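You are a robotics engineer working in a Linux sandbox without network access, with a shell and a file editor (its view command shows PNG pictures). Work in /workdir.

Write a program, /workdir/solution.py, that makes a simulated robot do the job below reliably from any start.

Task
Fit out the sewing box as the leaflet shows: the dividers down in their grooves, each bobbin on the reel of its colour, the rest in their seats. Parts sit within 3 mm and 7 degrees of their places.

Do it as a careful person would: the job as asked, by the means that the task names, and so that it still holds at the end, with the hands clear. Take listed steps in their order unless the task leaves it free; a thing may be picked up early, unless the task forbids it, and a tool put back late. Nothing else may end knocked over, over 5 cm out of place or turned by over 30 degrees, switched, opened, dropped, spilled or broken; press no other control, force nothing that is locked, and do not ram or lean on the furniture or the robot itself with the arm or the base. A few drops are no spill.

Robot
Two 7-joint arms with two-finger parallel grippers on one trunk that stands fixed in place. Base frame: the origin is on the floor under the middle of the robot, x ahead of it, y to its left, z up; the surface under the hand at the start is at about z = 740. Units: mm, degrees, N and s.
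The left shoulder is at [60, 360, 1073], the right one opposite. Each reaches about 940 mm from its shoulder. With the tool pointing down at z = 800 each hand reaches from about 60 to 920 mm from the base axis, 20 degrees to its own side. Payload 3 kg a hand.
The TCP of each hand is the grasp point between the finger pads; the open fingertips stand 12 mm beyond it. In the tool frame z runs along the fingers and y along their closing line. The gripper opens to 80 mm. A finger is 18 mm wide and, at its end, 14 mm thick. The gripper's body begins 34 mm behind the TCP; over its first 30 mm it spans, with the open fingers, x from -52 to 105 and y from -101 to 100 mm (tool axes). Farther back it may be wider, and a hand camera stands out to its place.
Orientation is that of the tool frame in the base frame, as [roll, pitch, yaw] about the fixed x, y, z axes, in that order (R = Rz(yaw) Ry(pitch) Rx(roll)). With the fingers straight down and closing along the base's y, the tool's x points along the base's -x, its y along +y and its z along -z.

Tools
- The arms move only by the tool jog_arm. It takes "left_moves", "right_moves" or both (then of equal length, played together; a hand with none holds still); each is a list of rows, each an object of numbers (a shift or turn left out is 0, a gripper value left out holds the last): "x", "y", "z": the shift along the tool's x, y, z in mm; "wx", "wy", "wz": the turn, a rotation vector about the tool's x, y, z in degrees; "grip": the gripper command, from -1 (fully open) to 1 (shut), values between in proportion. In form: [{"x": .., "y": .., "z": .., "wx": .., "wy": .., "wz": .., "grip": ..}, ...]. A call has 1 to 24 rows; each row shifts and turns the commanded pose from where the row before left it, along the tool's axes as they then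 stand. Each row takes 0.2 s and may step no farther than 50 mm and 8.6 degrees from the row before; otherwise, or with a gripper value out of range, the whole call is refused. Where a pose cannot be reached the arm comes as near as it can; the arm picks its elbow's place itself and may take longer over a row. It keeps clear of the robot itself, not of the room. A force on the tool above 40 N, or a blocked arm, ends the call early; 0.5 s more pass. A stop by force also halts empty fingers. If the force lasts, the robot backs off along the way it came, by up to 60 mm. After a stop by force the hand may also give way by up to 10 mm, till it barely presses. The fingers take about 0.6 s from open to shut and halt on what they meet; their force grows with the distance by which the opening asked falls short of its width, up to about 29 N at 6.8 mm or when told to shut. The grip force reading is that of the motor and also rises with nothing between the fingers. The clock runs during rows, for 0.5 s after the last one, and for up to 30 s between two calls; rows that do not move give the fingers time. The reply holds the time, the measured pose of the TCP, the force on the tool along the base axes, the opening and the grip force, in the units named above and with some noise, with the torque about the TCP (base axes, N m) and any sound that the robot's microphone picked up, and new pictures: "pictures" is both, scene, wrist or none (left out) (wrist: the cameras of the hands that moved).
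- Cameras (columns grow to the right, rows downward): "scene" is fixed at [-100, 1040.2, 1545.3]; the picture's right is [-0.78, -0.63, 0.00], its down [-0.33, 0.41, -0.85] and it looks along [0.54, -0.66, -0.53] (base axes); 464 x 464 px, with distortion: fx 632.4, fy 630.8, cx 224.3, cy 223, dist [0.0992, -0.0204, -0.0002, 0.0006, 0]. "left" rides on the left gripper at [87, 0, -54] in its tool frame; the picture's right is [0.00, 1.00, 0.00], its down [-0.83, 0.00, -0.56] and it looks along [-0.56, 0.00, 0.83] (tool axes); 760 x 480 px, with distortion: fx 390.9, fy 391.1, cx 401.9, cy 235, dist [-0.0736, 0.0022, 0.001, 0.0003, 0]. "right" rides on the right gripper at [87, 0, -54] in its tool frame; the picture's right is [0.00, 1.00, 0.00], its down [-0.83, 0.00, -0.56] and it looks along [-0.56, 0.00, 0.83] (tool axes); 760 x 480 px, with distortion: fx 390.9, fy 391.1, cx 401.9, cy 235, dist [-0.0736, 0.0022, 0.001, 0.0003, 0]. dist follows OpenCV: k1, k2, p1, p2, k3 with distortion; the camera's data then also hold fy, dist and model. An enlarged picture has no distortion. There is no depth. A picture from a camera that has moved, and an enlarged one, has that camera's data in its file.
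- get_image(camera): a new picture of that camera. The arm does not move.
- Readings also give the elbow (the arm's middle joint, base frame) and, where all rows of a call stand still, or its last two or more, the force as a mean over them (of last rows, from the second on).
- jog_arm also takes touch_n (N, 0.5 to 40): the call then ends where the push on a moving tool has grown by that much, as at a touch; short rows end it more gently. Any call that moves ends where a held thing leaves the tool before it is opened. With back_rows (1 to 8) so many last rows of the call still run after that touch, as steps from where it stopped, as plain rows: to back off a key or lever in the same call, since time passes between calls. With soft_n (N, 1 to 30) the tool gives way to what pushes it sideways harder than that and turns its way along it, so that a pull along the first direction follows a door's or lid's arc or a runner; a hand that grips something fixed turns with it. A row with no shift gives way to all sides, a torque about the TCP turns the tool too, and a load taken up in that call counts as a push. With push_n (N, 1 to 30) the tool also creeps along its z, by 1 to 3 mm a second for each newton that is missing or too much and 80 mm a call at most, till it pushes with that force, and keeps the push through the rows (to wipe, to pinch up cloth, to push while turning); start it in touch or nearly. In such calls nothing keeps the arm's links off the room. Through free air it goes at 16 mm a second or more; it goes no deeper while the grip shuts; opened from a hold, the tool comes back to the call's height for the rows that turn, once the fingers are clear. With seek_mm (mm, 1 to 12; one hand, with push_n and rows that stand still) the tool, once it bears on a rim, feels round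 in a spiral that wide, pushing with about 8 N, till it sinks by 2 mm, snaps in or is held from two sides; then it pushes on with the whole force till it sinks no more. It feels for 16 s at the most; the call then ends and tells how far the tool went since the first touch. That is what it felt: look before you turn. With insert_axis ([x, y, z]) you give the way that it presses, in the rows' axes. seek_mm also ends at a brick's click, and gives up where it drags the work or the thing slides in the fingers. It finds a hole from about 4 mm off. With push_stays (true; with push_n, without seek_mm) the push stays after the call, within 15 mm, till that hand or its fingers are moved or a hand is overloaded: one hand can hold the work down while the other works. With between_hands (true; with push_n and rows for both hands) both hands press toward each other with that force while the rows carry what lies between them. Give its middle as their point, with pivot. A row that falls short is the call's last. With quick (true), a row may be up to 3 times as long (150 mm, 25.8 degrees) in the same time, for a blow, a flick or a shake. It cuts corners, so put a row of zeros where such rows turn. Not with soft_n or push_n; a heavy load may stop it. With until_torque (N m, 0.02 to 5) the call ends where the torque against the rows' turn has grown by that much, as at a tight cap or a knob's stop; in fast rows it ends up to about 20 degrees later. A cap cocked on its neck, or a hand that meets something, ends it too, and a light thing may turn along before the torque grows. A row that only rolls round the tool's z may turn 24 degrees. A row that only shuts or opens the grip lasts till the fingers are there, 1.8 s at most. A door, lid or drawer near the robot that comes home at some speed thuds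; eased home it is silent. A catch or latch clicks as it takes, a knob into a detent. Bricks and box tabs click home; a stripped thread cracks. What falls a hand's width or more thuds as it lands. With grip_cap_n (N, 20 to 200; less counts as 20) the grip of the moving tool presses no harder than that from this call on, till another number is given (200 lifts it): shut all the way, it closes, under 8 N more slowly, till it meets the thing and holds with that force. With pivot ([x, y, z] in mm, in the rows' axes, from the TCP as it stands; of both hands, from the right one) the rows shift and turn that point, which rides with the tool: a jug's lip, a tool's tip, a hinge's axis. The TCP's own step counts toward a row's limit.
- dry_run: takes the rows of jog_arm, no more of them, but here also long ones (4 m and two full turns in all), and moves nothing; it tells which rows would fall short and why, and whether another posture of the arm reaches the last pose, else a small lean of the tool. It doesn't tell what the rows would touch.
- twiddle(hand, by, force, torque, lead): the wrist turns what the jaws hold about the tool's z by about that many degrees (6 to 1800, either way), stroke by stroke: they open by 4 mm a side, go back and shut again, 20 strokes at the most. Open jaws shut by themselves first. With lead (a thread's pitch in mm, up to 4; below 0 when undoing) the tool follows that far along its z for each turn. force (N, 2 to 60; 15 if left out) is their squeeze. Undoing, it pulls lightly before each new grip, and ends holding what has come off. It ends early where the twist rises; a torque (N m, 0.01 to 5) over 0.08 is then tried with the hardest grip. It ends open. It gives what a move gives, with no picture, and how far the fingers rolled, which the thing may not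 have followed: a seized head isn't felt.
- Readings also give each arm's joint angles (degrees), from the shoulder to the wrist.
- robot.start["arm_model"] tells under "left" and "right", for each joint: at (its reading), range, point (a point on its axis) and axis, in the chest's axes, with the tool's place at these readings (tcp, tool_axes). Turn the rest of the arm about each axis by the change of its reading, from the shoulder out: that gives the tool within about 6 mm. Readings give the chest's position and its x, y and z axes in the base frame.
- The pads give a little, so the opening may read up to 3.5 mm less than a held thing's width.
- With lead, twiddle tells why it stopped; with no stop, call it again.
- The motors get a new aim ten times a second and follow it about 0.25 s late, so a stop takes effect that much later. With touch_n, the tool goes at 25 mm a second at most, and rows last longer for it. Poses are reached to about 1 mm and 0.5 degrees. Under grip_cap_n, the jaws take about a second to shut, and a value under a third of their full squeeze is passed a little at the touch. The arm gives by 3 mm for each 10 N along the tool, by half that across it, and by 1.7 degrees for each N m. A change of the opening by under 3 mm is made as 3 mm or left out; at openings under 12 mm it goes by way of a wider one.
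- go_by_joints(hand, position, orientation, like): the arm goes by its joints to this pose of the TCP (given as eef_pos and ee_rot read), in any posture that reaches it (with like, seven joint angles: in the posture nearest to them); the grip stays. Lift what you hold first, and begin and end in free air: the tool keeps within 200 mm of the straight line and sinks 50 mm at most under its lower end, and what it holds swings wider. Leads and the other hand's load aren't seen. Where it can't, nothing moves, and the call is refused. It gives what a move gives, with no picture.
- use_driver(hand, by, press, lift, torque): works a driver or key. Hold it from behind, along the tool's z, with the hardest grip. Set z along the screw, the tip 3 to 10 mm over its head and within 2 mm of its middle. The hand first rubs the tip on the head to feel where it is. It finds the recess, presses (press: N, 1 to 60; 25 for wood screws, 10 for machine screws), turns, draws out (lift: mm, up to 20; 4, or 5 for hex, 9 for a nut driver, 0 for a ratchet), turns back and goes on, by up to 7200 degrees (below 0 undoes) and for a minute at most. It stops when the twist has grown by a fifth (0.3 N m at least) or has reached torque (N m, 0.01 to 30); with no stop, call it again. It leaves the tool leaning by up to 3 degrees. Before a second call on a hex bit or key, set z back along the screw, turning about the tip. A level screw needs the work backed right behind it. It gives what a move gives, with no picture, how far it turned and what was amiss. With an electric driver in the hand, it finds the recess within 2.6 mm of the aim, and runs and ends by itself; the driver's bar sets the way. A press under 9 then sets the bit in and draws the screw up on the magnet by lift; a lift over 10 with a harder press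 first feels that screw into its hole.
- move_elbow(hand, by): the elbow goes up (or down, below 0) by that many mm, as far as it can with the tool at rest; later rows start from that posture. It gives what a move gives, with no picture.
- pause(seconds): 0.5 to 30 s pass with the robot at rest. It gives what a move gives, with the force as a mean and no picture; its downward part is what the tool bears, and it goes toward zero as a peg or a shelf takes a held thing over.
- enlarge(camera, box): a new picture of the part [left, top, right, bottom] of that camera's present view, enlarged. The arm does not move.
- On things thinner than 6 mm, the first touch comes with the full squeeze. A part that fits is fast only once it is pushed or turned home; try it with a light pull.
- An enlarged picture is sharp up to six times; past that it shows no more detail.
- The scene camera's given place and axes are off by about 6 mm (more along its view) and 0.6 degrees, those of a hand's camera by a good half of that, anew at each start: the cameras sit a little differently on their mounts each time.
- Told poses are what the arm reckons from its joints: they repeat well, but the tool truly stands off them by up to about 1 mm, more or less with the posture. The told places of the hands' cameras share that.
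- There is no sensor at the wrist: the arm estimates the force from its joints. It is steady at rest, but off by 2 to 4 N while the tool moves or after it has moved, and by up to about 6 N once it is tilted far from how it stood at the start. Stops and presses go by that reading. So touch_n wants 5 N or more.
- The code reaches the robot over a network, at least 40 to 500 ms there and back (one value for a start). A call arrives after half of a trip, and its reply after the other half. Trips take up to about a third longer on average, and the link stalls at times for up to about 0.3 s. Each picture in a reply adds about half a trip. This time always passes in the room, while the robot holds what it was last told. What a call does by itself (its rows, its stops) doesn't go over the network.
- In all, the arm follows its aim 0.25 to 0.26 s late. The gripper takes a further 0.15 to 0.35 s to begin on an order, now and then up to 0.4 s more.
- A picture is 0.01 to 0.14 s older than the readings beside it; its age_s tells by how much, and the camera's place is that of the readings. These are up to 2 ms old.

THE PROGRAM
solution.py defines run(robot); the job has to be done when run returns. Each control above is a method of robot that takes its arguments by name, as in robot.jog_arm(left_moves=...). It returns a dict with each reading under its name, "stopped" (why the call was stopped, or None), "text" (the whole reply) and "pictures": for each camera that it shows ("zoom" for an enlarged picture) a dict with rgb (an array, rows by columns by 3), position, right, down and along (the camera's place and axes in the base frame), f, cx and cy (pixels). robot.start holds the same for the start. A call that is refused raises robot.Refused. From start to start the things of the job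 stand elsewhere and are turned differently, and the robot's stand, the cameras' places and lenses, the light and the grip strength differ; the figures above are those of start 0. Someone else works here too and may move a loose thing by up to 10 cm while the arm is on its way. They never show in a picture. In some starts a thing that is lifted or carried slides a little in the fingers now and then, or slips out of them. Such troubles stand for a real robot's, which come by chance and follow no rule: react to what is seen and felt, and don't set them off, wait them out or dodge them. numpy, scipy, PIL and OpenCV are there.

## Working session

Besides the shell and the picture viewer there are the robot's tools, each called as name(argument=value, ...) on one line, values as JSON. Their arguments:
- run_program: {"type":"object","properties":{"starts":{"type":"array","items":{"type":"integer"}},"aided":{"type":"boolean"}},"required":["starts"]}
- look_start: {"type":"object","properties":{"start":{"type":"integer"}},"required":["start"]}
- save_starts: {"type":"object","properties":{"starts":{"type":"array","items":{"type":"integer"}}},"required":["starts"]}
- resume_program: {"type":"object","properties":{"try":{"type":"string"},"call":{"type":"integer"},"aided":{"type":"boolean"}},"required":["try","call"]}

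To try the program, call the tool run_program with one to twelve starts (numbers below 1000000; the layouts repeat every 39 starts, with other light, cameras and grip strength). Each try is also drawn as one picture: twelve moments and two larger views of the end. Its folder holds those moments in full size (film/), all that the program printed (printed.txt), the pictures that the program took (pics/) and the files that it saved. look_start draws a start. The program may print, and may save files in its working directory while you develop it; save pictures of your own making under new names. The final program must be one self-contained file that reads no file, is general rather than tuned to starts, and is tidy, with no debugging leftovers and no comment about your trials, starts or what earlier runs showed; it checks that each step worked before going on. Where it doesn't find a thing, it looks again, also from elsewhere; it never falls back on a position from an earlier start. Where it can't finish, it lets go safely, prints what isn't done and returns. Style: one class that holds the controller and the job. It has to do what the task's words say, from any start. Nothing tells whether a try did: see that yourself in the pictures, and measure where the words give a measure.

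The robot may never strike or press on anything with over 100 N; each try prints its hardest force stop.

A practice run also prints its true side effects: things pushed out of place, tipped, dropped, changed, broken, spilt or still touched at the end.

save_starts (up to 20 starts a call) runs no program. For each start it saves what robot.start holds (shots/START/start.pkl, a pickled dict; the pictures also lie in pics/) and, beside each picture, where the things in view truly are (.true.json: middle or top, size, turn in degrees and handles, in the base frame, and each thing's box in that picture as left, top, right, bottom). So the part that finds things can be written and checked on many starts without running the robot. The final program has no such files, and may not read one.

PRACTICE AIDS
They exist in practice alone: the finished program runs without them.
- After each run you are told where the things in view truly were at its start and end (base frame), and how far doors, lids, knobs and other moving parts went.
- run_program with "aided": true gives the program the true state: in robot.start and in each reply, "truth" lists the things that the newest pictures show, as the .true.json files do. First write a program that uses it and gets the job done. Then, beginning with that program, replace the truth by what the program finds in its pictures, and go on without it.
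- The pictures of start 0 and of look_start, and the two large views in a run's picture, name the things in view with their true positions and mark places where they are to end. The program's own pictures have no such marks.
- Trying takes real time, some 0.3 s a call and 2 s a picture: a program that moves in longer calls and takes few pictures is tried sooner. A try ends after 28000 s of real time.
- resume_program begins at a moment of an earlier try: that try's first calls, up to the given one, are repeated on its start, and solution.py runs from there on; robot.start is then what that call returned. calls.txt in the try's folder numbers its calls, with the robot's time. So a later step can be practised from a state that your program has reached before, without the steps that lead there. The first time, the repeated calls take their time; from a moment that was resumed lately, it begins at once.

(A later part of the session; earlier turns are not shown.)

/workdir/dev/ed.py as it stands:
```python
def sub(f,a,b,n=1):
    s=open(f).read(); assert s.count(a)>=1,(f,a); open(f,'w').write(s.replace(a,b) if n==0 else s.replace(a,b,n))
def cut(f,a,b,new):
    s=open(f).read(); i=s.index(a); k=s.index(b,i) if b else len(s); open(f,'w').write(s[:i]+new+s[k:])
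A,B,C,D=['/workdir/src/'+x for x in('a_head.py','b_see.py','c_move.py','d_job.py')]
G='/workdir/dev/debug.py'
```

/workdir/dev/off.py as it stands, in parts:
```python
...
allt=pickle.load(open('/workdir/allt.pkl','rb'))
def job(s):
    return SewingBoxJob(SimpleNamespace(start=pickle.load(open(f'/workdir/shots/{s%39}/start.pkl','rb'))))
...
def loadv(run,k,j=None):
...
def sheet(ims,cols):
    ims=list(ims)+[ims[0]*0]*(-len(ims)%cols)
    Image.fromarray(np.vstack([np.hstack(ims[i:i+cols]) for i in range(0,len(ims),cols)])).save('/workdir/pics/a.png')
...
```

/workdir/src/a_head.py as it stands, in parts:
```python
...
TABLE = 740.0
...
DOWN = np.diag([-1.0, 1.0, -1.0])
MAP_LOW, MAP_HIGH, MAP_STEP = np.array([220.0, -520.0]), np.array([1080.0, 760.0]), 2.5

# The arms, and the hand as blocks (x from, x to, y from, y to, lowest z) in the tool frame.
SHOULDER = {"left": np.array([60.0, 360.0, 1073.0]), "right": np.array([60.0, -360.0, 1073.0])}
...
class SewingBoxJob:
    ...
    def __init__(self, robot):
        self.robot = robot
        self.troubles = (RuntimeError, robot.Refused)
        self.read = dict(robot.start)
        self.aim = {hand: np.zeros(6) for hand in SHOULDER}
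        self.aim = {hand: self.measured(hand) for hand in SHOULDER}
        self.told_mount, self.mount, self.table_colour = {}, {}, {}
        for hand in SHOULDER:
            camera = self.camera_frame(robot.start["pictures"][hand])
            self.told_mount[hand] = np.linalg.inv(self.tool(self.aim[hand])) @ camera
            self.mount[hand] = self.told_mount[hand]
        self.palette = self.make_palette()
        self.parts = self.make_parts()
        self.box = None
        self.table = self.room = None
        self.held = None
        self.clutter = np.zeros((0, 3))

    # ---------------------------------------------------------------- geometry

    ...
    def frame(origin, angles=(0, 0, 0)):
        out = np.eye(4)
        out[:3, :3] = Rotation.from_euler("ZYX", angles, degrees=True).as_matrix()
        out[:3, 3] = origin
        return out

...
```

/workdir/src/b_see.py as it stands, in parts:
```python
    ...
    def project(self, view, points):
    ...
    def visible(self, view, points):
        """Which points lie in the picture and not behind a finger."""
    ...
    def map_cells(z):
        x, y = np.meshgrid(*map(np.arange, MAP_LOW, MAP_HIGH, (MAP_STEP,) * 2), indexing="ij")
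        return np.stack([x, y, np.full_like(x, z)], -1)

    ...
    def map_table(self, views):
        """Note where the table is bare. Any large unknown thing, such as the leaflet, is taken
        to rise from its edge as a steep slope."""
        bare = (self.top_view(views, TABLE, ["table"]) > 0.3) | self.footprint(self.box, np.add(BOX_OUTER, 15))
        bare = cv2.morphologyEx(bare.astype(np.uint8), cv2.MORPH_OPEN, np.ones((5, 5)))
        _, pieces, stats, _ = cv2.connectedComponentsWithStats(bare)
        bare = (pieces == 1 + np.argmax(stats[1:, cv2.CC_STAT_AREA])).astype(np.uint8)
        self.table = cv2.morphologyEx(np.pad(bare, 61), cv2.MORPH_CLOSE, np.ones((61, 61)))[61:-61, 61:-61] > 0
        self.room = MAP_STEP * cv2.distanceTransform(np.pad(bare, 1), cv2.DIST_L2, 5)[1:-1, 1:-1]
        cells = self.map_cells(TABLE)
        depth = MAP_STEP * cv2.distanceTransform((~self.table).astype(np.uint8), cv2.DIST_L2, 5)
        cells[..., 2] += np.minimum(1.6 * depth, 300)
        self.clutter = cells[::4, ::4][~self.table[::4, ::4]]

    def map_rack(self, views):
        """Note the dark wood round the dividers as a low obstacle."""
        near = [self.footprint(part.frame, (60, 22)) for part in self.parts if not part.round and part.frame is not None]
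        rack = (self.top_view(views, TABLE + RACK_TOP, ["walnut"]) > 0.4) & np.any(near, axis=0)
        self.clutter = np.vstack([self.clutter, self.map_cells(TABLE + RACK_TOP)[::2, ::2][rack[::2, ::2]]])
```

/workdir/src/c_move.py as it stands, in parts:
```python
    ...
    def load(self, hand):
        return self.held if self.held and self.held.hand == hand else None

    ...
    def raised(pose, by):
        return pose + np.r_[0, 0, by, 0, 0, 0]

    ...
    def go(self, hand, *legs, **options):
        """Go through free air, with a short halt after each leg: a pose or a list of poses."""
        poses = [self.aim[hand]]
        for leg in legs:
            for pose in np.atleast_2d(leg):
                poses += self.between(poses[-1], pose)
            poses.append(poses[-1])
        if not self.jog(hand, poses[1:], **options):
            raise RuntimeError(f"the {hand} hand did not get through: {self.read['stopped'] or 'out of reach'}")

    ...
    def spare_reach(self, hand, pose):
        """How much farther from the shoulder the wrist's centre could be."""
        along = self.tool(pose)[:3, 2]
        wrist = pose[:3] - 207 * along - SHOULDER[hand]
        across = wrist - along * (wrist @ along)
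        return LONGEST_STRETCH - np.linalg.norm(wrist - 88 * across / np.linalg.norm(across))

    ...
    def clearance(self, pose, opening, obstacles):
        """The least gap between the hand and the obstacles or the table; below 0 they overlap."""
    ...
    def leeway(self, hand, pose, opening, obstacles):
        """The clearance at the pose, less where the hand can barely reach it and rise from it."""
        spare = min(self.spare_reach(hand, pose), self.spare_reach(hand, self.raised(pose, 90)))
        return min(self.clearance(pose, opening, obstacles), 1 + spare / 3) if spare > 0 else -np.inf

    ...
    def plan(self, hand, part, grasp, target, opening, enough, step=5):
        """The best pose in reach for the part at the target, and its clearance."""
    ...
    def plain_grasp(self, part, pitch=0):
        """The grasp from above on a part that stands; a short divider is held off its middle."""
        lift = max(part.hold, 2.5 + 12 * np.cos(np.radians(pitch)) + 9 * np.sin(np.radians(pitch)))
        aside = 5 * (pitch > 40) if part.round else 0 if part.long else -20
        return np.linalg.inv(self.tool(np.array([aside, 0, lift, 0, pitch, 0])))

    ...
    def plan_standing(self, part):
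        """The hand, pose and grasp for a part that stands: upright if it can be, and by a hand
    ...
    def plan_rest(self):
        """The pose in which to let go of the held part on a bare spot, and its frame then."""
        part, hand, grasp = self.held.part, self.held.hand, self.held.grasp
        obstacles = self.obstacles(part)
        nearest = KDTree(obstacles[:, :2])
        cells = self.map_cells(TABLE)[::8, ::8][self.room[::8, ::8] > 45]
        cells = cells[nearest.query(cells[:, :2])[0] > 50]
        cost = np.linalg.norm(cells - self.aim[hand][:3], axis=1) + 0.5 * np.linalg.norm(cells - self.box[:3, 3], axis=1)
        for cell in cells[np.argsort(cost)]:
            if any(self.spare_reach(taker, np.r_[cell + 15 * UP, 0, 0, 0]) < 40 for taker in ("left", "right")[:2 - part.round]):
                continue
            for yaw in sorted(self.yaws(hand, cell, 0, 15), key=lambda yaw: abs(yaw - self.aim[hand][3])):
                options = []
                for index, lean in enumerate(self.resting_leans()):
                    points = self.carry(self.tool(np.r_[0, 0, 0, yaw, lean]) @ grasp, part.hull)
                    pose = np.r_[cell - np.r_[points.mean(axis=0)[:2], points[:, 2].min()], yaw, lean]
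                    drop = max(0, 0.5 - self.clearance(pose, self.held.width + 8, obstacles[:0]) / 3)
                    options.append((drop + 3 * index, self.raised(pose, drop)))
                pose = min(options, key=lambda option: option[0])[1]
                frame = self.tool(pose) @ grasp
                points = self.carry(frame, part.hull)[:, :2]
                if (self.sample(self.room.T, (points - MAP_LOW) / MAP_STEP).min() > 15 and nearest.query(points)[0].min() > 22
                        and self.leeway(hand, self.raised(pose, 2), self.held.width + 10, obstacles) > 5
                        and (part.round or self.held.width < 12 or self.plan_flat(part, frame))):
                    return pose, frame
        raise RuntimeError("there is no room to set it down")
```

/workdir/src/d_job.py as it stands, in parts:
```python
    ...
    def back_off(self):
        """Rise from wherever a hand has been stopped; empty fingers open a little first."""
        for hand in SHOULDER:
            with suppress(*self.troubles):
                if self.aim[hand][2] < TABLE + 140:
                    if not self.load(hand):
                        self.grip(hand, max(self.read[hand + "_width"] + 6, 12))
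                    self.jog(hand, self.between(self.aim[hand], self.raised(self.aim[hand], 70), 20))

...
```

```bash
cd /workdir && sed -n '/===== yellow bobbin/,/^#168 /p' runs/025_start12/log.txt | cut -c1-250; grep -A3 '^#228 ' runs/025_start12/log.txt | cut -c1-200; grep -c . runs/025_start12/calls.txt; grep -E '^ *(14[0-9]|15[0-2])\b' runs/025_start12/calls.txt | cut -c1-200 | head
```

```text
===== yellow bobbin 136
#137 t407.9 r n24  p[887.4, -141.8, 851.3] r[179.8, -29.8, 10.0] F[0.3, 1.6, 1.2] T[0.03, 0.18, -0.31] w35.4  
#138 t409.0 r n3  p[886.7, -141.3, 816.5] r[179.8, -29.8, 9.9] F[1.9, 1.2, 2.2] T[0.09, 0.17, -0.04] w35.4  
      align pinpoint [-0.68 -0.45  0.    0.    0.    0.  ] 0.9
      take yellow bobbin right [ 887.51 -141.79  757.39  190.     30.      0.  ] 35
#139 t410.1 r n2  p[887.0, -139.9, 810.5] r[-178.4, -31.0, 10.2] F[-6.2, -1.3, 14.9] T[1.0, 0.11, 0.76] w35.4  
#140 t412.1 r n1  p[887.1, -139.8, 810.1] r[-178.2, -31.1, 10.2] F[0.2, 1.4, 1.7] T[0.1, -0.02, -0.06] w41.3  
#141 t413.4 r n4  p[887.7, -139.9, 872.3] r[-180.0, -29.9, 10.3] F[1.7, -0.2, -0.3] T[0.23, 0.32, -0.06] w41.3  
#142 t419.3 r n24  p[745.8, -139.9, 955.6] r[-179.8, -15.7, -158.9] F[1.9, -0.3, -1.1] T[-0.03, 0.38, -0.17] w80.0  
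#143 t422.6 r n14  p[785.4, -107.4, 994.1] r[-179.8, -9.5, 124.6] F[1.6, -1.2, 1.1] T[0.08, 0.1, -0.13] w80.0  
#144 t426.3 r n15  p[774.1, -169.0, 994.4] r[179.9, -9.3, -165.4] F[1.8, 1.9, 1.1] T[-0.28, 0.31, -0.11] w80.0  
#145 t430.0 r n15  p[813.7, -221.2, 994.2] r[179.9, -9.6, -95.4] F[2.5, 0.7, 0.3] T[0.04, 0.2, -0.14] w80.0  
      align sits [0. 0. 0. 0. 0. 0.] 0.0
      sits yellow bobbin False 3
    found yellow bobbin [ 888. -141.  746.] tilt 0 true [887.0, -142.0, 746.0] 0
#146 t435.4 r n21  p[888.0, -140.2, 817.8] r[-179.8, -30.2, 9.9] F[-1.3, 1.8, 2.7] T[0.11, 0.13, 0.17] w34.6  
      align pinpoint [-0.6  -0.51  0.    0.    0.    0.  ] 0.93
      take yellow bobbin right [ 887.45 -141.53  757.39  190.     30.      0.  ] 35
#147 t436.6 r n2  p[888.0, -140.2, 813.3] r[-178.6, -30.9, 10.1] F[-1.2, -0.7, 3.2] T[0.25, 0.24, 0.02] w34.6 row 2 (right hand): the force on the tool passed its limit at 40 N (the readings are from after the stop); the commanded pose is now the mea
      ! row 2 (right hand): the force on the tool passed its limit at 40 N (the readings are from after the stop); the commanded pose is now the measured one []
#148 t437.7 r n1  p[887.9, -140.3, 813.6] r[-178.8, -31.1, 10.2] F[1.6, 0.9, 1.9] T[0.08, 0.3, -0.17] w40.6  
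#149 t439.1 r n4  p[887.7, -140.2, 882.8] r[-178.8, -31.0, 10.1] F[1.5, 0.7, 1.2] T[0.16, 0.21, -0.1] w40.6  
#150 t444.9 r n24  p[745.1, -138.2, 960.2] r[-179.2, -16.1, -158.9] F[1.6, -0.5, 0.4] T[0.12, 0.3, -0.39] w79.6  
#151 t448.3 r n14  p[785.6, -107.4, 994.6] r[-179.7, -9.6, 125.0] F[1.8, 0.7, 0.7] T[-0.07, 0.31, 0.03] w79.6  
#152 t452.0 r n15  p[775.3, -169.3, 994.6] r[179.8, -9.7, -165.2] F[1.9, 2.0, 1.2] T[-0.16, 0.17, -0.14] w79.6  
#153 t455.7 r n15  p[814.6, -221.1, 994.3] r[179.8, -9.6, -95.2] F[1.4, 1.0, 0.2] T[-0.14, 0.09, -0.17] w79.6  
      align sits [0. 0. 0. 0. 0. 0.] 0.0
      sits yellow bobbin False 3
    found yellow bobbin [ 887. -142.  746.] tilt 0 true [887.0, -142.0, 746.0] 0
#154 t461.3 r n21  p[886.9, -142.2, 817.1] r[-179.9, -30.1, 9.9] F[2.1, 0.7, 1.2] T[0.1, 0.13, -0.04] w35.1  
      align pinpoint [-0.01  0.21  0.    0.    0.    0.  ] 0.88
      take yellow bobbin right [ 887.73 -141.63  757.39  190.     30.      0.  ] 35
#155 t462.4 r n2  p[886.6, -140.6, 810.0] r[-178.3, -30.8, 10.1] F[-5.2, -1.8, 13.6] T[0.91, 0.32, 0.54] w35.1  
#156 t463.4 r n14 {'touch_n': 8} p[887.0, -139.9, 809.6] r[-178.0, -31.3, 10.3] F[1.6, 0.8, 2.2] T[-0.02, 0.41, -0.13] w35.1 row 1 (right hand): touch 
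#157 t465.2 r n24 {'touch_n': 12} p[887.2, -139.9, 809.1] r[-177.8, -31.2, 10.4] F[-1.9, 0.4, 2.3] T[0.1, -0.03, 0.07] w35.1 row 6 (right hand): touch 
#158 t466.4 r n1  p[887.1, -140.3, 809.5] r[-178.2, -31.0, 10.6] F[-3.4, 0.1, 3.4] T[0.14, -0.08, 0.17] w41.1  
#159 t467.8 r n4  p[887.4, -140.2, 878.0] r[-178.4, -30.7, 10.1] F[1.5, 1.4, 0.4] T[0.19, 0.12, -0.09] w41.1  
#160 t473.6 r n24  p[745.8, -139.8, 956.7] r[-178.8, -17.1, -154.2] F[2.1, 1.7, -1.2] T[-0.24, 0.26, -0.17] w80.0  
#161 t477.2 r n15  p[785.6, -106.7, 994.9] r[179.8, -9.8, 125.0] F[0.1, 0.8, 1.3] T[-0.17, 0.08, -0.14] w80.0  
#162 t480.9 r n15  p[774.8, -169.1, 994.3] r[179.7, -9.7, -165.2] F[1.1, 2.1, 0.7] T[-0.11, 0.22, 0.06] w80.0  
#163 t484.5 r n15  p[814.1, -221.0, 994.3] r[-180.0, -9.6, -95.3] F[0.1, 1.7, 1.4] T[-0.1, -0.03, -0.05] w80.0  
      align sits [0. 0. 0. 0. 0. 0.] 0.0
      sits yellow bobbin False 3
    found yellow bobbin [ 888. -141.  746.] tilt 0 true [887.0, -142.0, 746.0] 0
#164 t490.2 r n21  p[887.5, -140.8, 816.8] r[-179.9, -29.9, 10.2] F[2.2, 0.1, 4.0] T[0.19, 0.51, 0.14] w35.4  
      align pinpoint [-0.4  -0.43  0.    0.    0.    0.  ] 0.9
      take yellow bobbin right [ 887.49 -141.69  757.39  190.     30.      0.  ] 35
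#165 t491.2 r n2  p[887.2, -139.3, 811.6] r[-178.3, -30.8, 10.3] F[-5.9, -1.7, 15.3] T[1.05, 0.19, 0.61] w35.4  
#166 t493.2 r n1  p[887.2, -139.4, 810.8] r[-178.1, -30.9, 10.4] F[0.7, 1.5, 2.3] T[0.15, 0.23, -0.01] w41.3  
#167 t494.6 r n4  p[888.0, -139.9, 872.1] r[179.8, -29.8, 10.1] F[1.1, 0.4, 0.6] T[0.08, 0.18, 0.02] w41.3  
#168 t500.6 r n24  p[746.0, -140.0, 956.2] r[179.8, -15.7, -158.6] F[2.0, 0.3, 0.0] T[0.02, 0.19, -0.26] w80.0  
#228 t705.6 r n21  p[888.3, -141.4, 819.1] r[-179.9, -30.0, 10.2] F[1.1, -0.6, 2.7] T[0.15, 0.17, 0.01] w35.4 row 21 (right hand): the force on the tool passed its limit at 40 N (the readings are from
      ! row 21 (right hand): the force on the tool passed its limit at 40 N (the readings are from after the stop); the commanded pose is now the measured one []
#229 t706.7 r n1  p[888.1, -141.0, 819.0] r[-180.0, -30.0, 10.2] F[1.1, -0.1, 1.7] T[0.11, 0.09, 0.02] w41.3  
#230 t708.2 r n4  p[887.9, -140.8, 889.5] r[-180.0, -30.0, 10.2] F[1.4, 1.7, 1.6] T[0.02, 0.25, 0.09] w41.3  
267
140 412.1 s jog_arm
141 413.4 s jog_arm
142 419.3 s jog_arm
143 422.6 s jog_arm
144 426.3 s jog_arm
145 430.0 s jog_arm
146 435.4 s jog_arm
147 436.6 s jog_arm
148 437.7 s jog_arm
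149 439.1 s jog_arm
```

```bash
cd /workdir/dev && cat > t18.py <<'E'
from off import *
run=sys.argv[1];ims=[]
for k in sys.argv[2:]:
    j,v=loadv(run,int(k));im=v.rgb.copy();c=j.clutter;c=c[(c[:,0]>780)&(np.abs(c[:,1])<330)];vis=j.visible(v,c)
    for u,z in zip(j.project(v,c[vis]),c[vis,2]):
        if z<860: cv2.circle(im,tuple(map(int,u)),1,(255,255,0) if z<760 else (255,0,255),-1)
    ims.append(cv2.resize(im[::-1,::-1],(665,420)))
sheet(ims,2)
E
python3 t18.py 025_start12 9 5 144 138
```

```text
Traceback (most recent call last):
  File "/workdir/dev/t18.py", line 4, in <module>
    j,v=loadv(run,int(k));im=v.rgb.copy();c=j.clutter;c=c[(c[:,0]>780)&(np.abs(c[:,1])<330)];vis=j.visible(v,c)
        ~~~~~^^^^^^^^^^^^
  File "/workdir/dev/off.py", line 15, in loadv
    j=job(0)
  File "/workdir/dev/off.py", line 7, in job
    return SewingBoxJob(SimpleNamespace(start=pickle.load(open(f'/workdir/shots/{s%39}/start.pkl','rb'))))
  File "core", line 76, in __init__
AttributeError: 'types.SimpleNamespace' object has no attribute 'Refused'
```

View /workdir/pics/a.png

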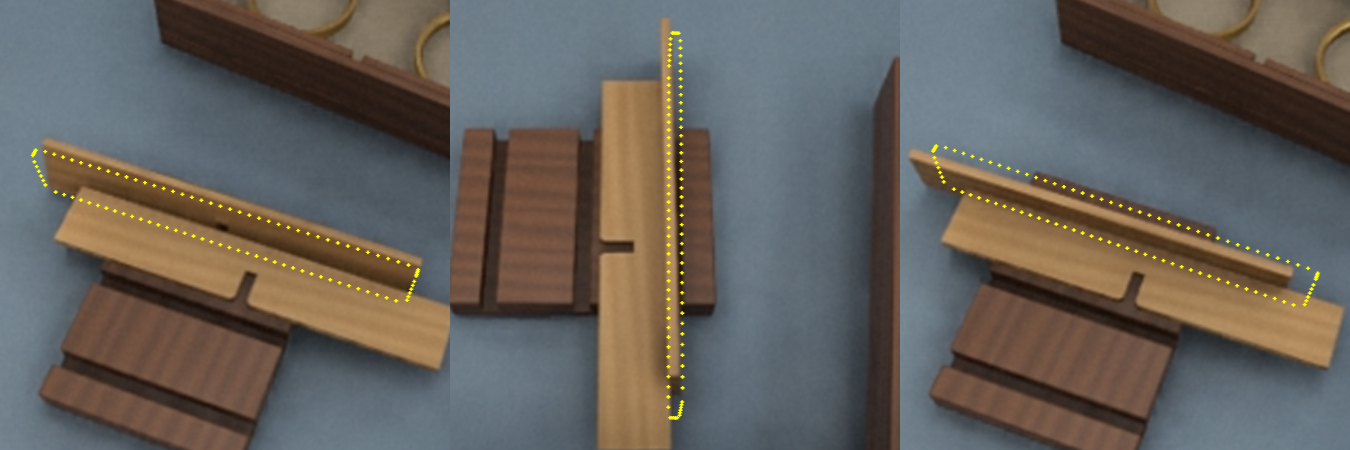

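```bash
cd /workdir/dev && sed -i 's/SimpleNamespace(start=/SimpleNamespace(Refused=KeyError,start=/' off.py && python3 t18.py 025_start12 9 5 144 138
```

```text
(no output)
```

View /workdir/pics/a.png

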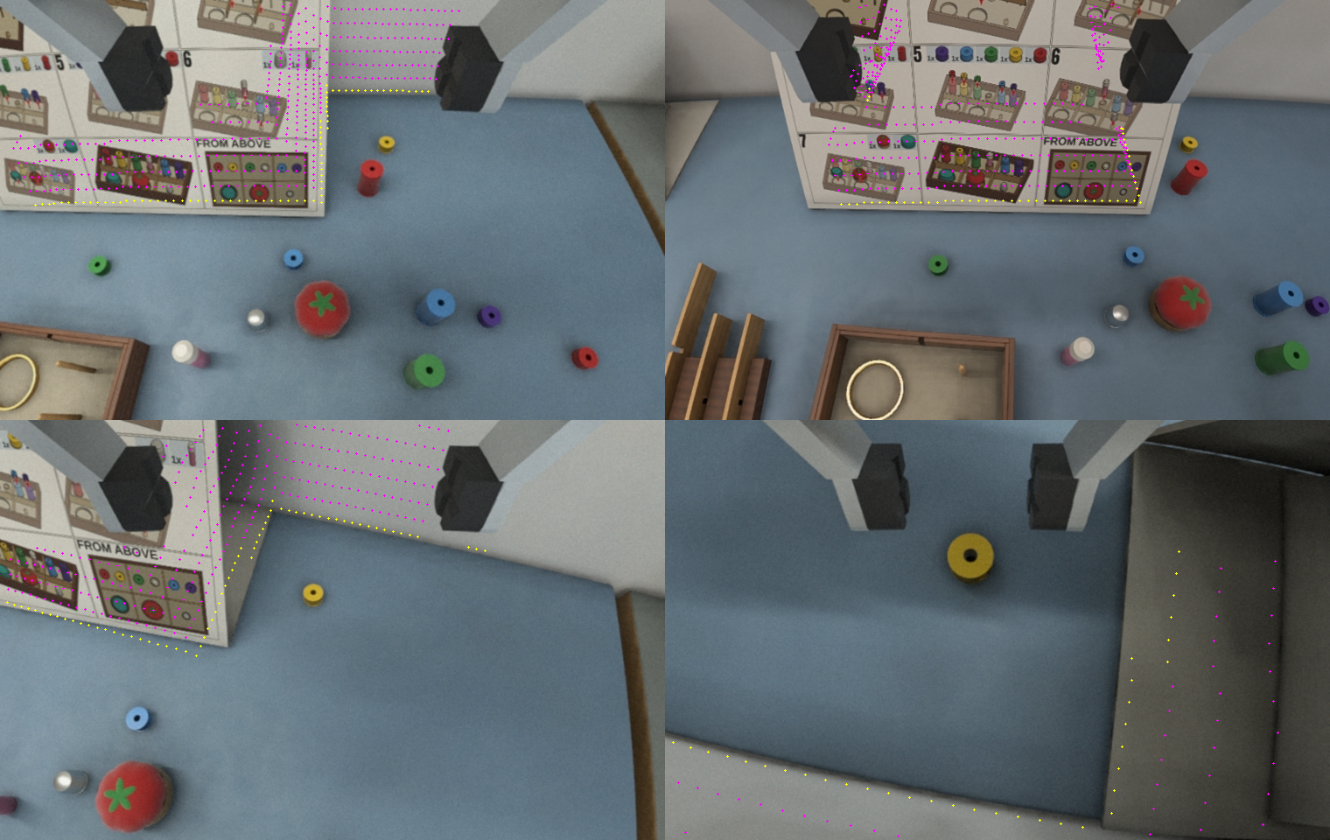

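```bash
cd /workdir && python3 - <<'E'
from PIL import Image, ImageDraw
import pickle
im=Image.new('RGB',(8*180,5*190))
for s in range(39):
    p=pickle.load(open(f'shots/{s}/start.pkl','rb'))['pictures']['scene']['rgb']
    a=Image.fromarray(p).crop((60,0,420,380)).resize((180,190),Image.LANCZOS);ImageDraw.Draw(a).text((2,176),str(s),fill=(255,255,0));im.paste(a,(180*(s%8),190*(s//8)))
im.save('pics/a.png')
E
```

```text
(no output)
```

View /workdir/pics/a.png

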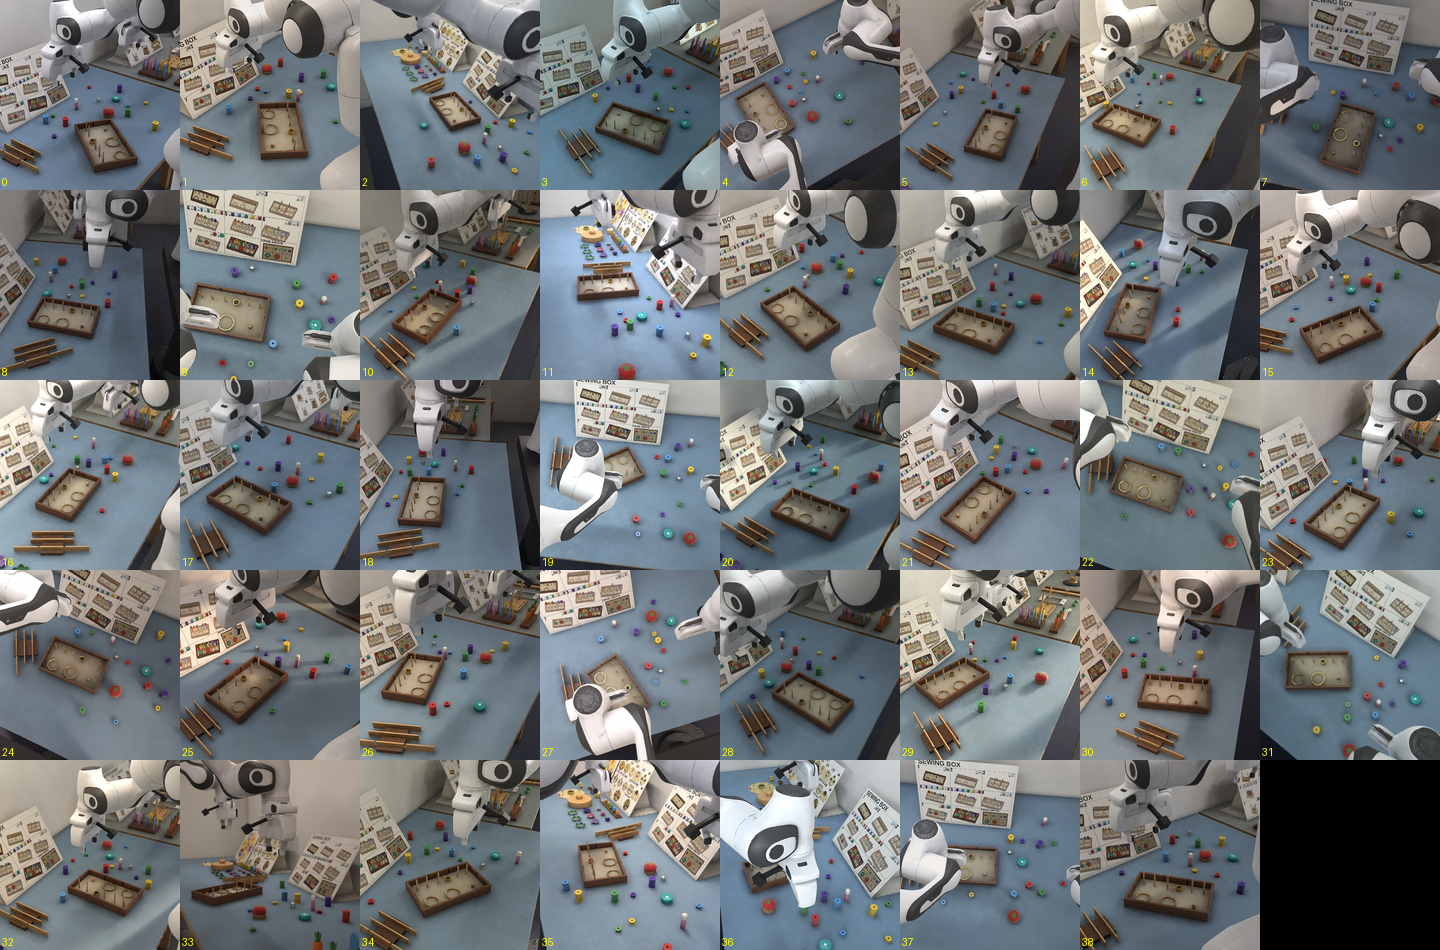

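```bash
cd /workdir/dev && cat > t19.py <<'E'
from off import *
print(set(t['name'] for s in allt for t in (allt[s].values() if isinstance(allt[s],dict) else allt[s])) if not isinstance(allt[0],dict) else list(allt[0].items())[:1])
ims=[];seen=set()
for f in sorted(glob.glob('/workdir/runs/0[12][0-9]*/s01[89].pkl'))[::-1]:
    s=int(f.split('start')[1].split('/')[0])
    if s in seen: continue
    seen.add(s)
    try: st,table,room,clutter=pickle.load(open(f,'rb'))
    except Exception: continue
    im=np.dstack([table*120,table*120,(room>0)*120+table*60]).astype(np.uint8)
    for n,(fr,_) in st['parts'].items():
        if fr is not None: cv2.circle(im,tuple(((fr[:2,3]-MAP_LOW)/MAP_STEP).astype(int)[::-1].tolist()),4,(255,255,0),-1)
    im=np.ascontiguousarray(cv2.resize(im[::-1,::-1],None,fx=.55,fy=.55));cv2.putText(im,str(s),(2,14),0,.5,(255,0,0));ims.append(im)
    col=lambda y:MAP_LOW[0]+MAP_STEP*np.flatnonzero(table[:,int((y+520)/2.5)]).max(initial=0)
    back=col(-250);ys=np.arange(-300,600,2.5);lo=ys[[col(y)<back-60 for y in ys]]
    print(s,'back',back,col(-400),'leaflet y',lo.min(),lo.max(),'front',col(lo.min()+70),col(lo.min()+280))
sheet(ims,5)
E
python3 t19.py
```

```text
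[('sewing box', {'name': 'sewing box', 'centre': [471.0, 194.0, 774.0], 'size': [280.0, 170.0, 68.0], 'yaw': -35.0, 'tilt': 0, 'foot_top_z': [740.0, 808.0], 'box': [642, -36, 820, 178]})]
12 back 997.5 997.5 leaflet y -62.5 597.5 front 780.0 782.5
2 back 1045.0 1045.0 leaflet y -20.0 597.5 front 830.0 835.0
0 back 1045.0 1045.0 leaflet y -42.5 377.5 front 850.0 850.0
9 back 1077.5 1077.5 leaflet y -82.5 597.5 front 905.0 905.0
4 back 1045.0 1045.0 leaflet y 10.0 597.5 front 842.5 832.5
18 back 1045.0 347.5 leaflet y 12.5 430.0 front 855.0 855.0
11 back 997.5 220.0 leaflet y 55.0 480.0 front 795.0 792.5
7 back 1042.5 1042.5 leaflet y -32.5 387.5 front 847.5 847.5
8 back 1077.5 1077.5 leaflet y -37.5 382.5 front 895.0 900.0
17 back 1045.0 1045.0 leaflet y -102.5 597.5 front 847.5 847.5
16 back 995.0 995.0 leaflet y 50.0 437.5 front 777.5 777.5
15 back 1042.5 345.0 leaflet y 17.5 440.0 front 847.5 847.5
13 back 995.0 995.0 leaflet y -60.0 365.0 front 807.5 802.5
10 back 1045.0 1045.0 leaflet y -22.5 397.5 front 842.5 845.0
14 back 1077.5 1077.5 leaflet y 0.0 390.0 front 860.0 860.0
6 back 1077.5 1077.5 leaflet y -80.0 597.5 front 897.5 900.0
5 back 1077.5 1077.5 leaflet y 42.5 470.0 front 887.5 892.5
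3 back 992.5 220.0 leaflet y 147.5 592.5 front 782.5 790.0
1 back 997.5 997.5 leaflet y -97.5 597.5 front 802.5 797.5
```

View /workdir/pics/a.png

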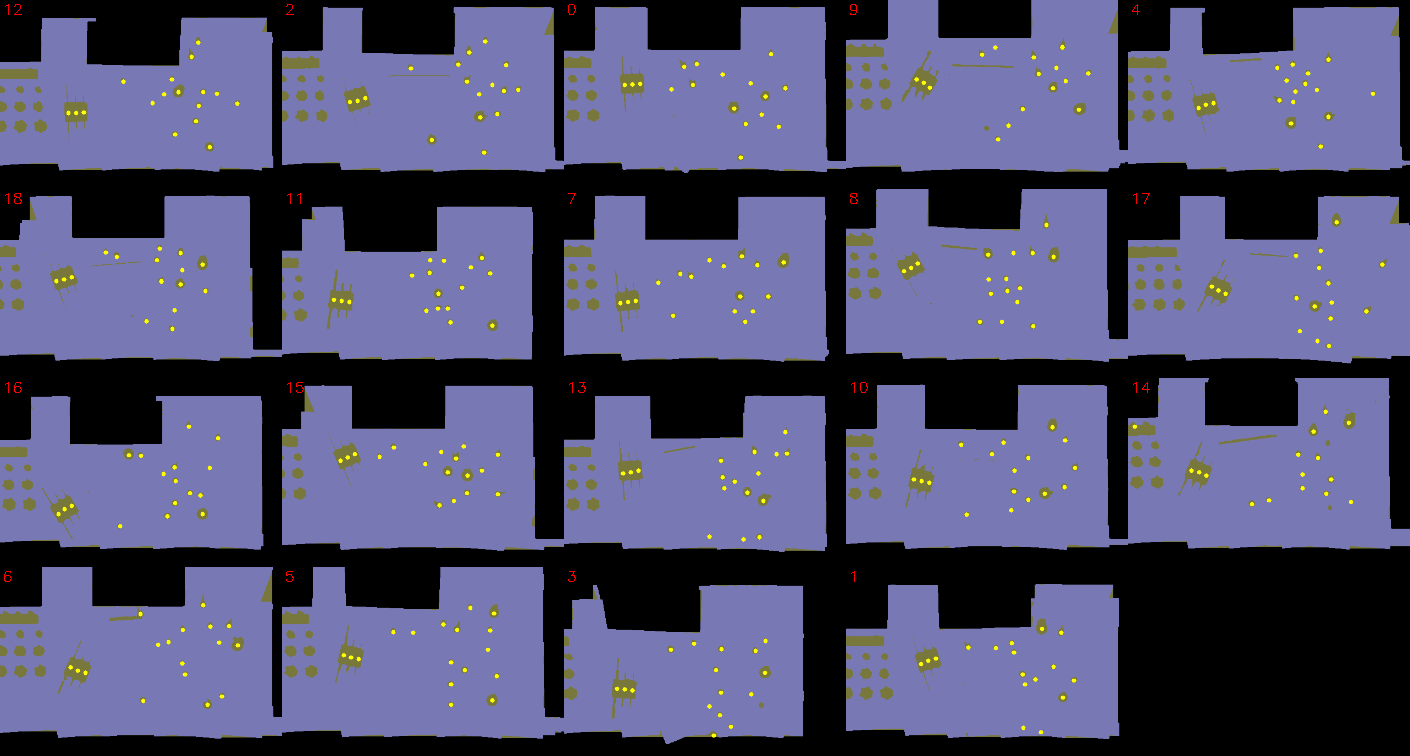

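```bash
cd /workdir/dev && cat > t20.py <<'E'
from off import *
ims=[]
for k in (143,144,145,10):
    j,v=loadv('025_start12',k);im=v.rgb.copy()
    for sl,col in((1.6,(255,255,0)),(2.1,(255,0,255)),(2.75,(0,255,255))):
        z=np.arange(0,300,20);c=np.c_[780+z/sl,z*0-60,740+z]
        for u in j.project(v,c): cv2.circle(im,tuple(map(int,u)),2,col,-1)
    ims.append(cv2.resize(im[::-1,::-1],(570,360)))
sheet(ims,2)
E
python3 t20.py
```

```text
(no output)
```

View /workdir/pics/a.png

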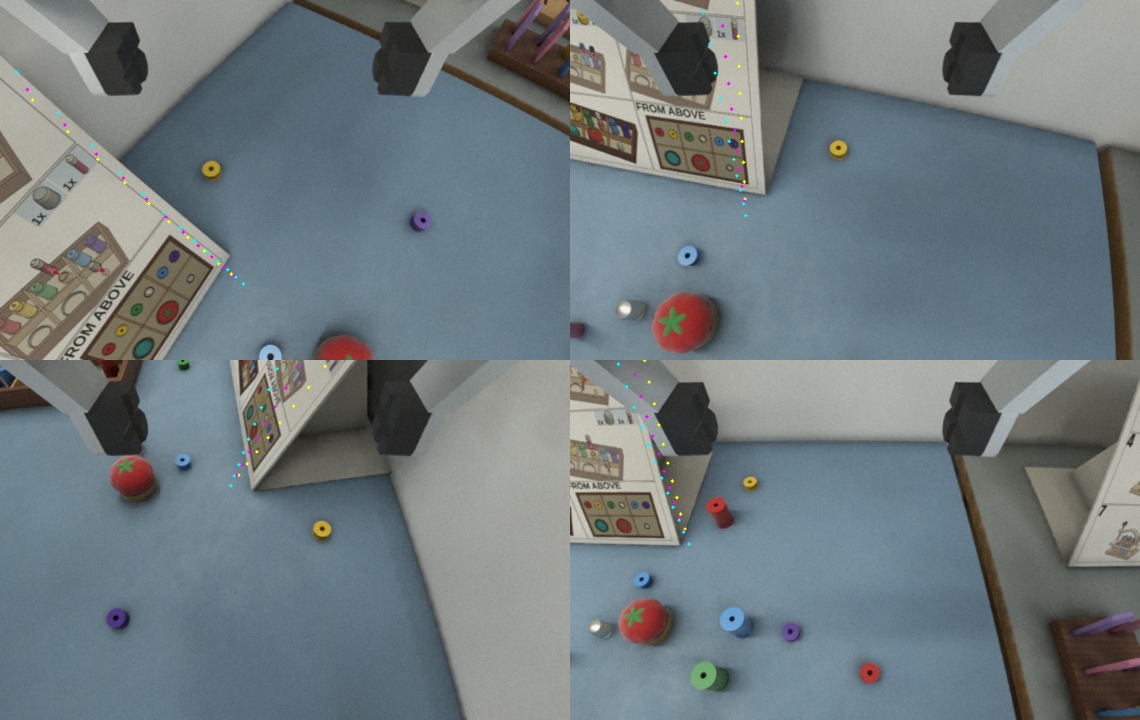

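```bash
cd /workdir && PYTHONPATH=dev python3 - <<'E'
from ed import *
cut(B,'''        cells = self.map_cells(TABLE)
        depth =''','''    def map_rack''','''        self.map_surroundings()

    def map_surroundings(self):
        """Outline all that lies beyond the bare table as an obstacle that rises steeply. What
        stands at the back, such as the leaflet, has sheer sides, and a wall is behind it."""
        x = self.map_cells(TABLE)[..., 0]
        depth = MAP_STEP * cv2.distanceTransform((~self.table).astype(np.uint8), cv2.DIST_L2, 5)
        front = np.maximum.accumulate(x * self.table, axis=0)
        depth = np.maximum(depth, cv2.dilate((x - front) * (front > 650), np.ones((1, 5))))
        depth[x > front.max()] = np.inf
        outlines = []
        for level in range(0, 300, 15):
            solid = (STEEPNESS * depth > level).astype(np.uint8)
            cells = np.vstack(cv2.findContours(solid, cv2.RETR_LIST, cv2.CHAIN_APPROX_NONE)[0])[::4, 0, ::-1]
            outlines.append(np.c_[MAP_LOW + MAP_STEP * cells, np.full(len(cells), TABLE + level)])
        self.clutter = np.vstack(outlines)

''')
sub(B,'''        """Note where the table is bare. Any large unknown thing, such as the leaflet, is taken
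        to rise from its edge as a steep slope."""''','''        """Note where the table is, and how much bare room it has at each spot."""''')
sub(A,'''MAP_LOW, MAP_HIGH, MAP_STEP = np.array([220.0, -520.0]), np.array([1080.0, 760.0]), 2.5
''','''MAP_LOW, MAP_HIGH, MAP_STEP = np.array([220.0, -520.0]), np.array([1130.0, 760.0]), 2.5
STEEPNESS = 1.75
''')
sub(A,'''        self.clutter = np.zeros((0, 3))
''','''        self.clutter = np.zeros((0, 3))
        self.mishaps = []
''')
sub(C,'''        """The clearance at the pose, less where the hand can barely reach it and rise from it."""''',
'''        """The clearance at the pose; less where the hand can barely reach it and rise from it,
        and less where something has gone wrong in a like pose."""''')
sub(C,'''        return min(self.clearance(pose, opening, obstacles), 1 + spare / 3) if spare > 0 else -np.inf''',
'''        if spare <= 0:
            return -np.inf
        mishaps = sum(np.abs(pose - other)[[0, 1, 3]].max() < 25 for other in self.mishaps)
        return min(self.clearance(pose, opening, obstacles), 1 + spare / 3, 2 / mishaps if mishaps else np.inf)''')
sub(C,"{self.read['stopped'] or 'out of reach'}","{self.read['stopped'] or 'it fell short'}")
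sub(D,'''                if self.aim[hand][2] < TABLE + 140:
''','''                if self.aim[hand][2] < TABLE + 140:
                    self.mishaps.append(self.aim[hand])
''')
E
cd dev && cat > t21.py <<'E'
from off import *
seen=set()
for f in sorted(glob.glob('/workdir/runs/0[12][0-9]*/s01[89].pkl'))[::-1]:
    s=int(f.split('start')[1].split('/')[0])
    if s in seen: continue
    seen.add(s);st,table,room,clutter=pickle.load(open(f,'rb'));j=job(0);j.box=st['box']
    j.table=np.zeros(j.map_cells(0).shape[:2],bool);j.table[:len(table)]=table;j.map_surroundings()
    for p in j.parts: p.frame=st['parts'][p.name][0]
    out=[];t=time.time()
    for p in j.parts:
        if p.frame is None: continue
        pl=j.plan_standing(p)
        if pl is None: out.append((p.name,None))
        else:
            h,pose,g=pl;c=min(j.clearance(j.raised(pose,b),p.width+14,j.clutter) for b in(0,30,60,100))
            if pose[4]>20 or c<8: out.append(f'{p.name} {h[0]}{pose[[0,1,3,4]].round()} c{c:.0f} r{j.spare_reach(h,pose):.0f}')
        p.frame=j.box@p.seat
    print(s,len(j.clutter),round(time.time()-t,1),*out,sep='; ')
E
python3 t21.py
```

```text
12; 10554; 2.4; red reel r[ 820. -111.  200.   20.] c7 r55; red bobbin r[ 610. -318.    0.   -0.] c8 r238; ('yellow bobbin', None); green bobbin l[709. 198. -10.  -0.] c8 r124; blue bobbin l[718. -21. -10.  -0.] c8 r33; purple bobbin r[ 654. -226.   10.   -0.] c8 r182
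2; 10231; 2.1; red bobbin l[ 787.  -40. -190.   20.] c8 r19; yellow bobbin r[ 671. -313.    0.   10.] c8 r145; green bobbin r[ 785. -259.   10.   -0.] c8 r62; blue bobbin r[ 890. -164.  190.   30.] c8 r18; purple bobbin l[ 769.  175. -160.   10.] c8 r86
0; 11114; 2.2; yellow reel l[364. -43. -50.  -0.] c7 r289; red bobbin r[ 834. -180.  140.   10.] c8 r19; yellow bobbin l[ 504. -216.  -50.   -0.] c8 r66; green bobbin l[788. 157. -20.  -0.] c8 r37; blue bobbin l[ 559. -139.  -40.   -0.] c8 r88; purple bobbin l[673. 271. -10.  -0.] c8 r173
9; 9600; 1.8; red bobbin r[ 863. -223.  190.   10.] c8 r11; yellow bobbin l[447.  69. -40.  -0.] c8 r304; green bobbin l[508.  21. -40.  -0.] c8 r229; blue bobbin r[ 747. -341.    0.   -0.] c8 r105; purple bobbin r[ 711. -238.    0.   -0.] c8 r130; thimble l[ 863.   81. -190.   30.] c12 r20
4; 10947; 2.4; red bobbin l[713.  39. -30.  -0.] c8 r66; yellow bobbin l[699. -46.  30.  -0.] c8 r36; green bobbin l[ 745.  -59. -190.   10.] c8 r20; blue bobbin l[664.  -0. -30.  -0.] c8 r90; purple bobbin r[ 653. -354.    0.   -0.] c8 r198
18; 12094; 2.6; red bobbin l[ 809.   35. -210.   10.] c6 r9; yellow bobbin l[772. 228.  10.  -0.] c8 r69; green bobbin l[480.  94. -30.  -0.] c8 r291; blue bobbin l[659.  26. -40.  -0.] c8 r107; purple bobbin l[791. 279. -30.  -0.] c8 r58
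11; 11900; 2.4; red bobbin l[536.  50. -30.  -0.] c8 r222; yellow bobbin r[ 695. -186.   20.   10.] c8 r99; green bobbin l[685. 169. -20.  -0.] c8 r138; blue bobbin l[527. 105. -30.  -0.] c8 r257; purple bobbin l[753.  24.  50.  -0.] c8 r24
7; 10872; 3.0; red bobbin l[477. -63. -50.  -0.] c8 r197; yellow bobbin l[694. 232. -10.  -0.] c8 r145; green bobbin l[654. 330.   0.  -0.] c8 r196; blue bobbin l[729.  33. -70.  -0.] c8 r49; purple bobbin l[524. -99. -40.  -0.] c8 r139
8; 10410; 2.6; yellow reel r[ 911. -152.  190.   46.] c55 r15; red bobbin l[672.  32. -30.  -0.] c8 r98; yellow bobbin l[603. 102. -30.  -0.] c8 r190; green bobbin l[629. -32. -30.  -0.] c8 r102; blue bobbin l[475.  52. -40.  -0.] c8 r272; purple bobbin l[567. -19. -40.  -0.] c8 r159
17; 9485; 2.4; red bobbin r[ 722. -109.   20.   -0.] c8 r85; yellow bobbin l[ 492. -161.  -10.   -0.] c8 r116; green bobbin l[434. -22. -50.  -0.] c8 r255; blue bobbin l[ 776.   -3. -190.   10.] c8 r21; purple bobbin r[ 798. -116.   20.   -0.] c8 r17; tape measure r[ 924. -189.  200.   46.] c2 r6
16; 11317; 2.5; red bobbin l[405. 215. -20.  -0.] c8 r408; yellow bobbin r[ 806. -230.   10.   -0.] c8 r37; green bobbin r[860. -98. 200.  20.] c8 r10; blue bobbin l[ 547. -152.  -50.   -0.] c8 r87; purple bobbin l[ 726.  120. -140.   10.] c8 r100
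15; 12106; 2.4; red bobbin l[720. 315.   0.  -0.] c8 r131; yellow bobbin l[ 660. -150. -210.   10.] c8 r38; green bobbin l[522. -21. -40.  -0.] c8 r192; blue bobbin l[764. 250. -10.  -0.] c8 r81; purple bobbin l[688. 108. -20.  -0.] c8 r116
13; 11142; 2.4; red bobbin l[578.  32. -30.  -0.] c8 r178; yellow bobbin l[608. -15. -30.  -0.] c8 r128; green bobbin l[ 347.  -56. -160.   -0.] c8 r283; blue bobbin l[ 359.   98. -150.   -0.] c8 r386; purple bobbin l[ 647. -124.  -40.   -0.] c8 r33
10; 11379; 2.4; red bobbin l[716. -68. -20.  -0.] c8 r11; yellow bobbin l[ 787.   43. -150.   10.] c8 r19; green bobbin l[734.  95. -40.  -0.] c8 r70; blue bobbin l[776. 236.   0.  -0.] c8 r66; purple bobbin r[ 796. -237.   10.   -0.] c8 r48
14; 10776; 1.7; blue reel r[ 920. -141.  190.   46.] c31 r4; red bobbin l[524. 120. -30.  -0.] c8 r266; yellow bobbin l[732. -15. -40.  -0.] c8 r25; ('green bobbin', None); blue bobbin l[ 854.  725. -150.   46.] c8 r11; purple bobbin l[579. -33. -40.  -0.] c8 r141; pincushion r[ 877. -245.  140.   30.] c57 r24
6; 10000; 1.8; blue reel r[ 907. -163.  190.   30.] c42 r6; red bobbin r[ 810. -196.    0.   -0.] c8 r26; yellow bobbin l[592. -82. -40.  -0.] c8 r101; green bobbin l[642. -69. -40.  -0.] c8 r70; blue bobbin r[794. -72. 140.  10.] c8 r20; purple bobbin l[738.  -7. -30.  -0.] c8 r23
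5; 11085; 1.8; red bobbin l[ 584. -217.  -50.   -0.] c8 r15; yellow bobbin l[784. 254. -10.  -0.] c8 r62; green bobbin l[646. -10. -30.  -0.] c8 r100; blue bobbin r[889. -99. 210.  46.] c8 r15; purple bobbin r[ 791. -186.   20.   -0.] c8 r42
3; 12616; 2.6; red bobbin l[705.  43. -30.  -0.] c8 r75; yellow bobbin l[407.  51. -40.  -0.] c8 r322; green bobbin l[500. -90. -50.  -0.] c8 r162; blue bobbin l[ 353.    2. -160.   -0.] c8 r324; purple bobbin l[731. 169. -20.  -0.] c8 r96; ('tape measure', None)
1; 10298; 2.3; red bobbin l[733.   6. -30.  -0.] c8 r34; yellow bobbin l[ 568. -100.  -30.   -0.] c8 r107; green bobbin l[ 348.  -46. -160.   -0.] c8 r290; blue bobbin l[692.  -4. -30.  -0.] c8 r64; purple bobbin l[711.  78. -20.  -0.] c8 r84; thimble l[ 329. -127. -180.   -0.] c3 r234
```

```bash
cd /workdir/dev && python3 - <<'E'
from off import *
for s,n in((12,'yellow bobbin'),(14,'green bobbin'),(3,'tape measure'),(17,'tape measure')):
    f=sorted(glob.glob(f'/workdir/runs/0[12][0-9]_start{s}/s01[89].pkl'))[-1]
    st,table,room,clutter=pickle.load(open(f,'rb'));j=job(0);j.box=st['box']
    j.table=np.zeros(j.map_cells(0).shape[:2],bool);j.table[:len(table)]=table;j.map_surroundings()
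    for p in j.parts: p.frame=st['parts'][p.name][0]
    for p in j.parts:
        if p.name==n: break
        p.frame=j.box@p.seat
    print(s,n,p.frame[:3,3],[ (t['centre']) for k,t in allt[s].items() if n.split()[0] in k and n.split()[-1] in k])
    for h in SHOULDER:
        for pitch in(0,10,20,30,38,46,54):
            g,pose=j.plan(h,p,j.plain_grasp(p,pitch),p.frame,p.width+14,7,5)
            if pose is not None: print('  ',h,pitch,round(g,1),pose[3],round(j.spare_reach(h,pose)),round(j.clearance(pose,p.width+14,j.clutter),1))
# far parts over all layouts
for s in allt:
    o=[(k,t['centre'][:2]) for k,t in allt[s].items() if t['centre'][0]>880 or t['centre'][0]<320]
    if o: print(s,o)
E
```

```text
12 yellow bobbin [ 887.43 -141.35  740.  ] [[887.0, -142.0, 746.0]]
   right 30 -7.2 205.0 14 -7.2
   right 38 -3.4 205.0 24 -3.4
   right 46 -0.7 205.0 32 -0.7
   right 54 -0.5 205.0 31 -0.5
14 green bobbin [857.82 783.01 740.  ] [[489.0, -159.0, 746.0]]
3 tape measure [314.8   79.23 740.  ] [[311.0, 81.0, 750.0]]
   left 0 -0.7 -180.0 406 -0.7
   left 10 -9.5 -165.0 417 -9.5
   left 20 -6.2 35.0 390 -6.2
   left 30 -2.5 -15.0 313 -2.5
   left 38 -0.7 -10.0 290 1.6
   left 46 -1.3 -30.0 238 -1.3
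   left 54 -1.6 -30.0 208 -1.3
   right 0 -0.7 180.0 283 -0.7
   right 10 -9.5 195.0 302 -9.5
   right 20 -6.2 35.0 218 -6.2
   right 30 -2.5 -15.0 243 -2.5
   right 38 -0.7 -10.0 219 1.6
   right 46 -1.4 20.0 138 -0.0
   right 54 -1.6 -30.0 234 -1.3
17 tape measure [ 928.31 -187.57  740.  ] [[928.0, -189.0, 750.0]]
   right 46 2.8 205.0 5 10.4
   right 54 3.0 205.0 6 13.7
2 [('blue bobbin', [890.0, -165.0])]
3 [('round tape measure', [311.0, 81.0])]
5 [('blue bobbin', [892.0, -96.0])]
6 [('blue cotton reel', [906.0, -163.0])]
8 [('yellow cotton reel', [914.0, -152.0])]
12 [('yellow bobbin', [887.0, -142.0])]
14 [('blue cotton reel', [927.0, -141.0])]
17 [('round tape measure', [928.0, -189.0])]
34 [('needle tube', [307.0, 4.0])]
35 [('blue cotton reel', [312.0, 161.0])]
38 [('green bobbin', [884.0, -189.0])]
```

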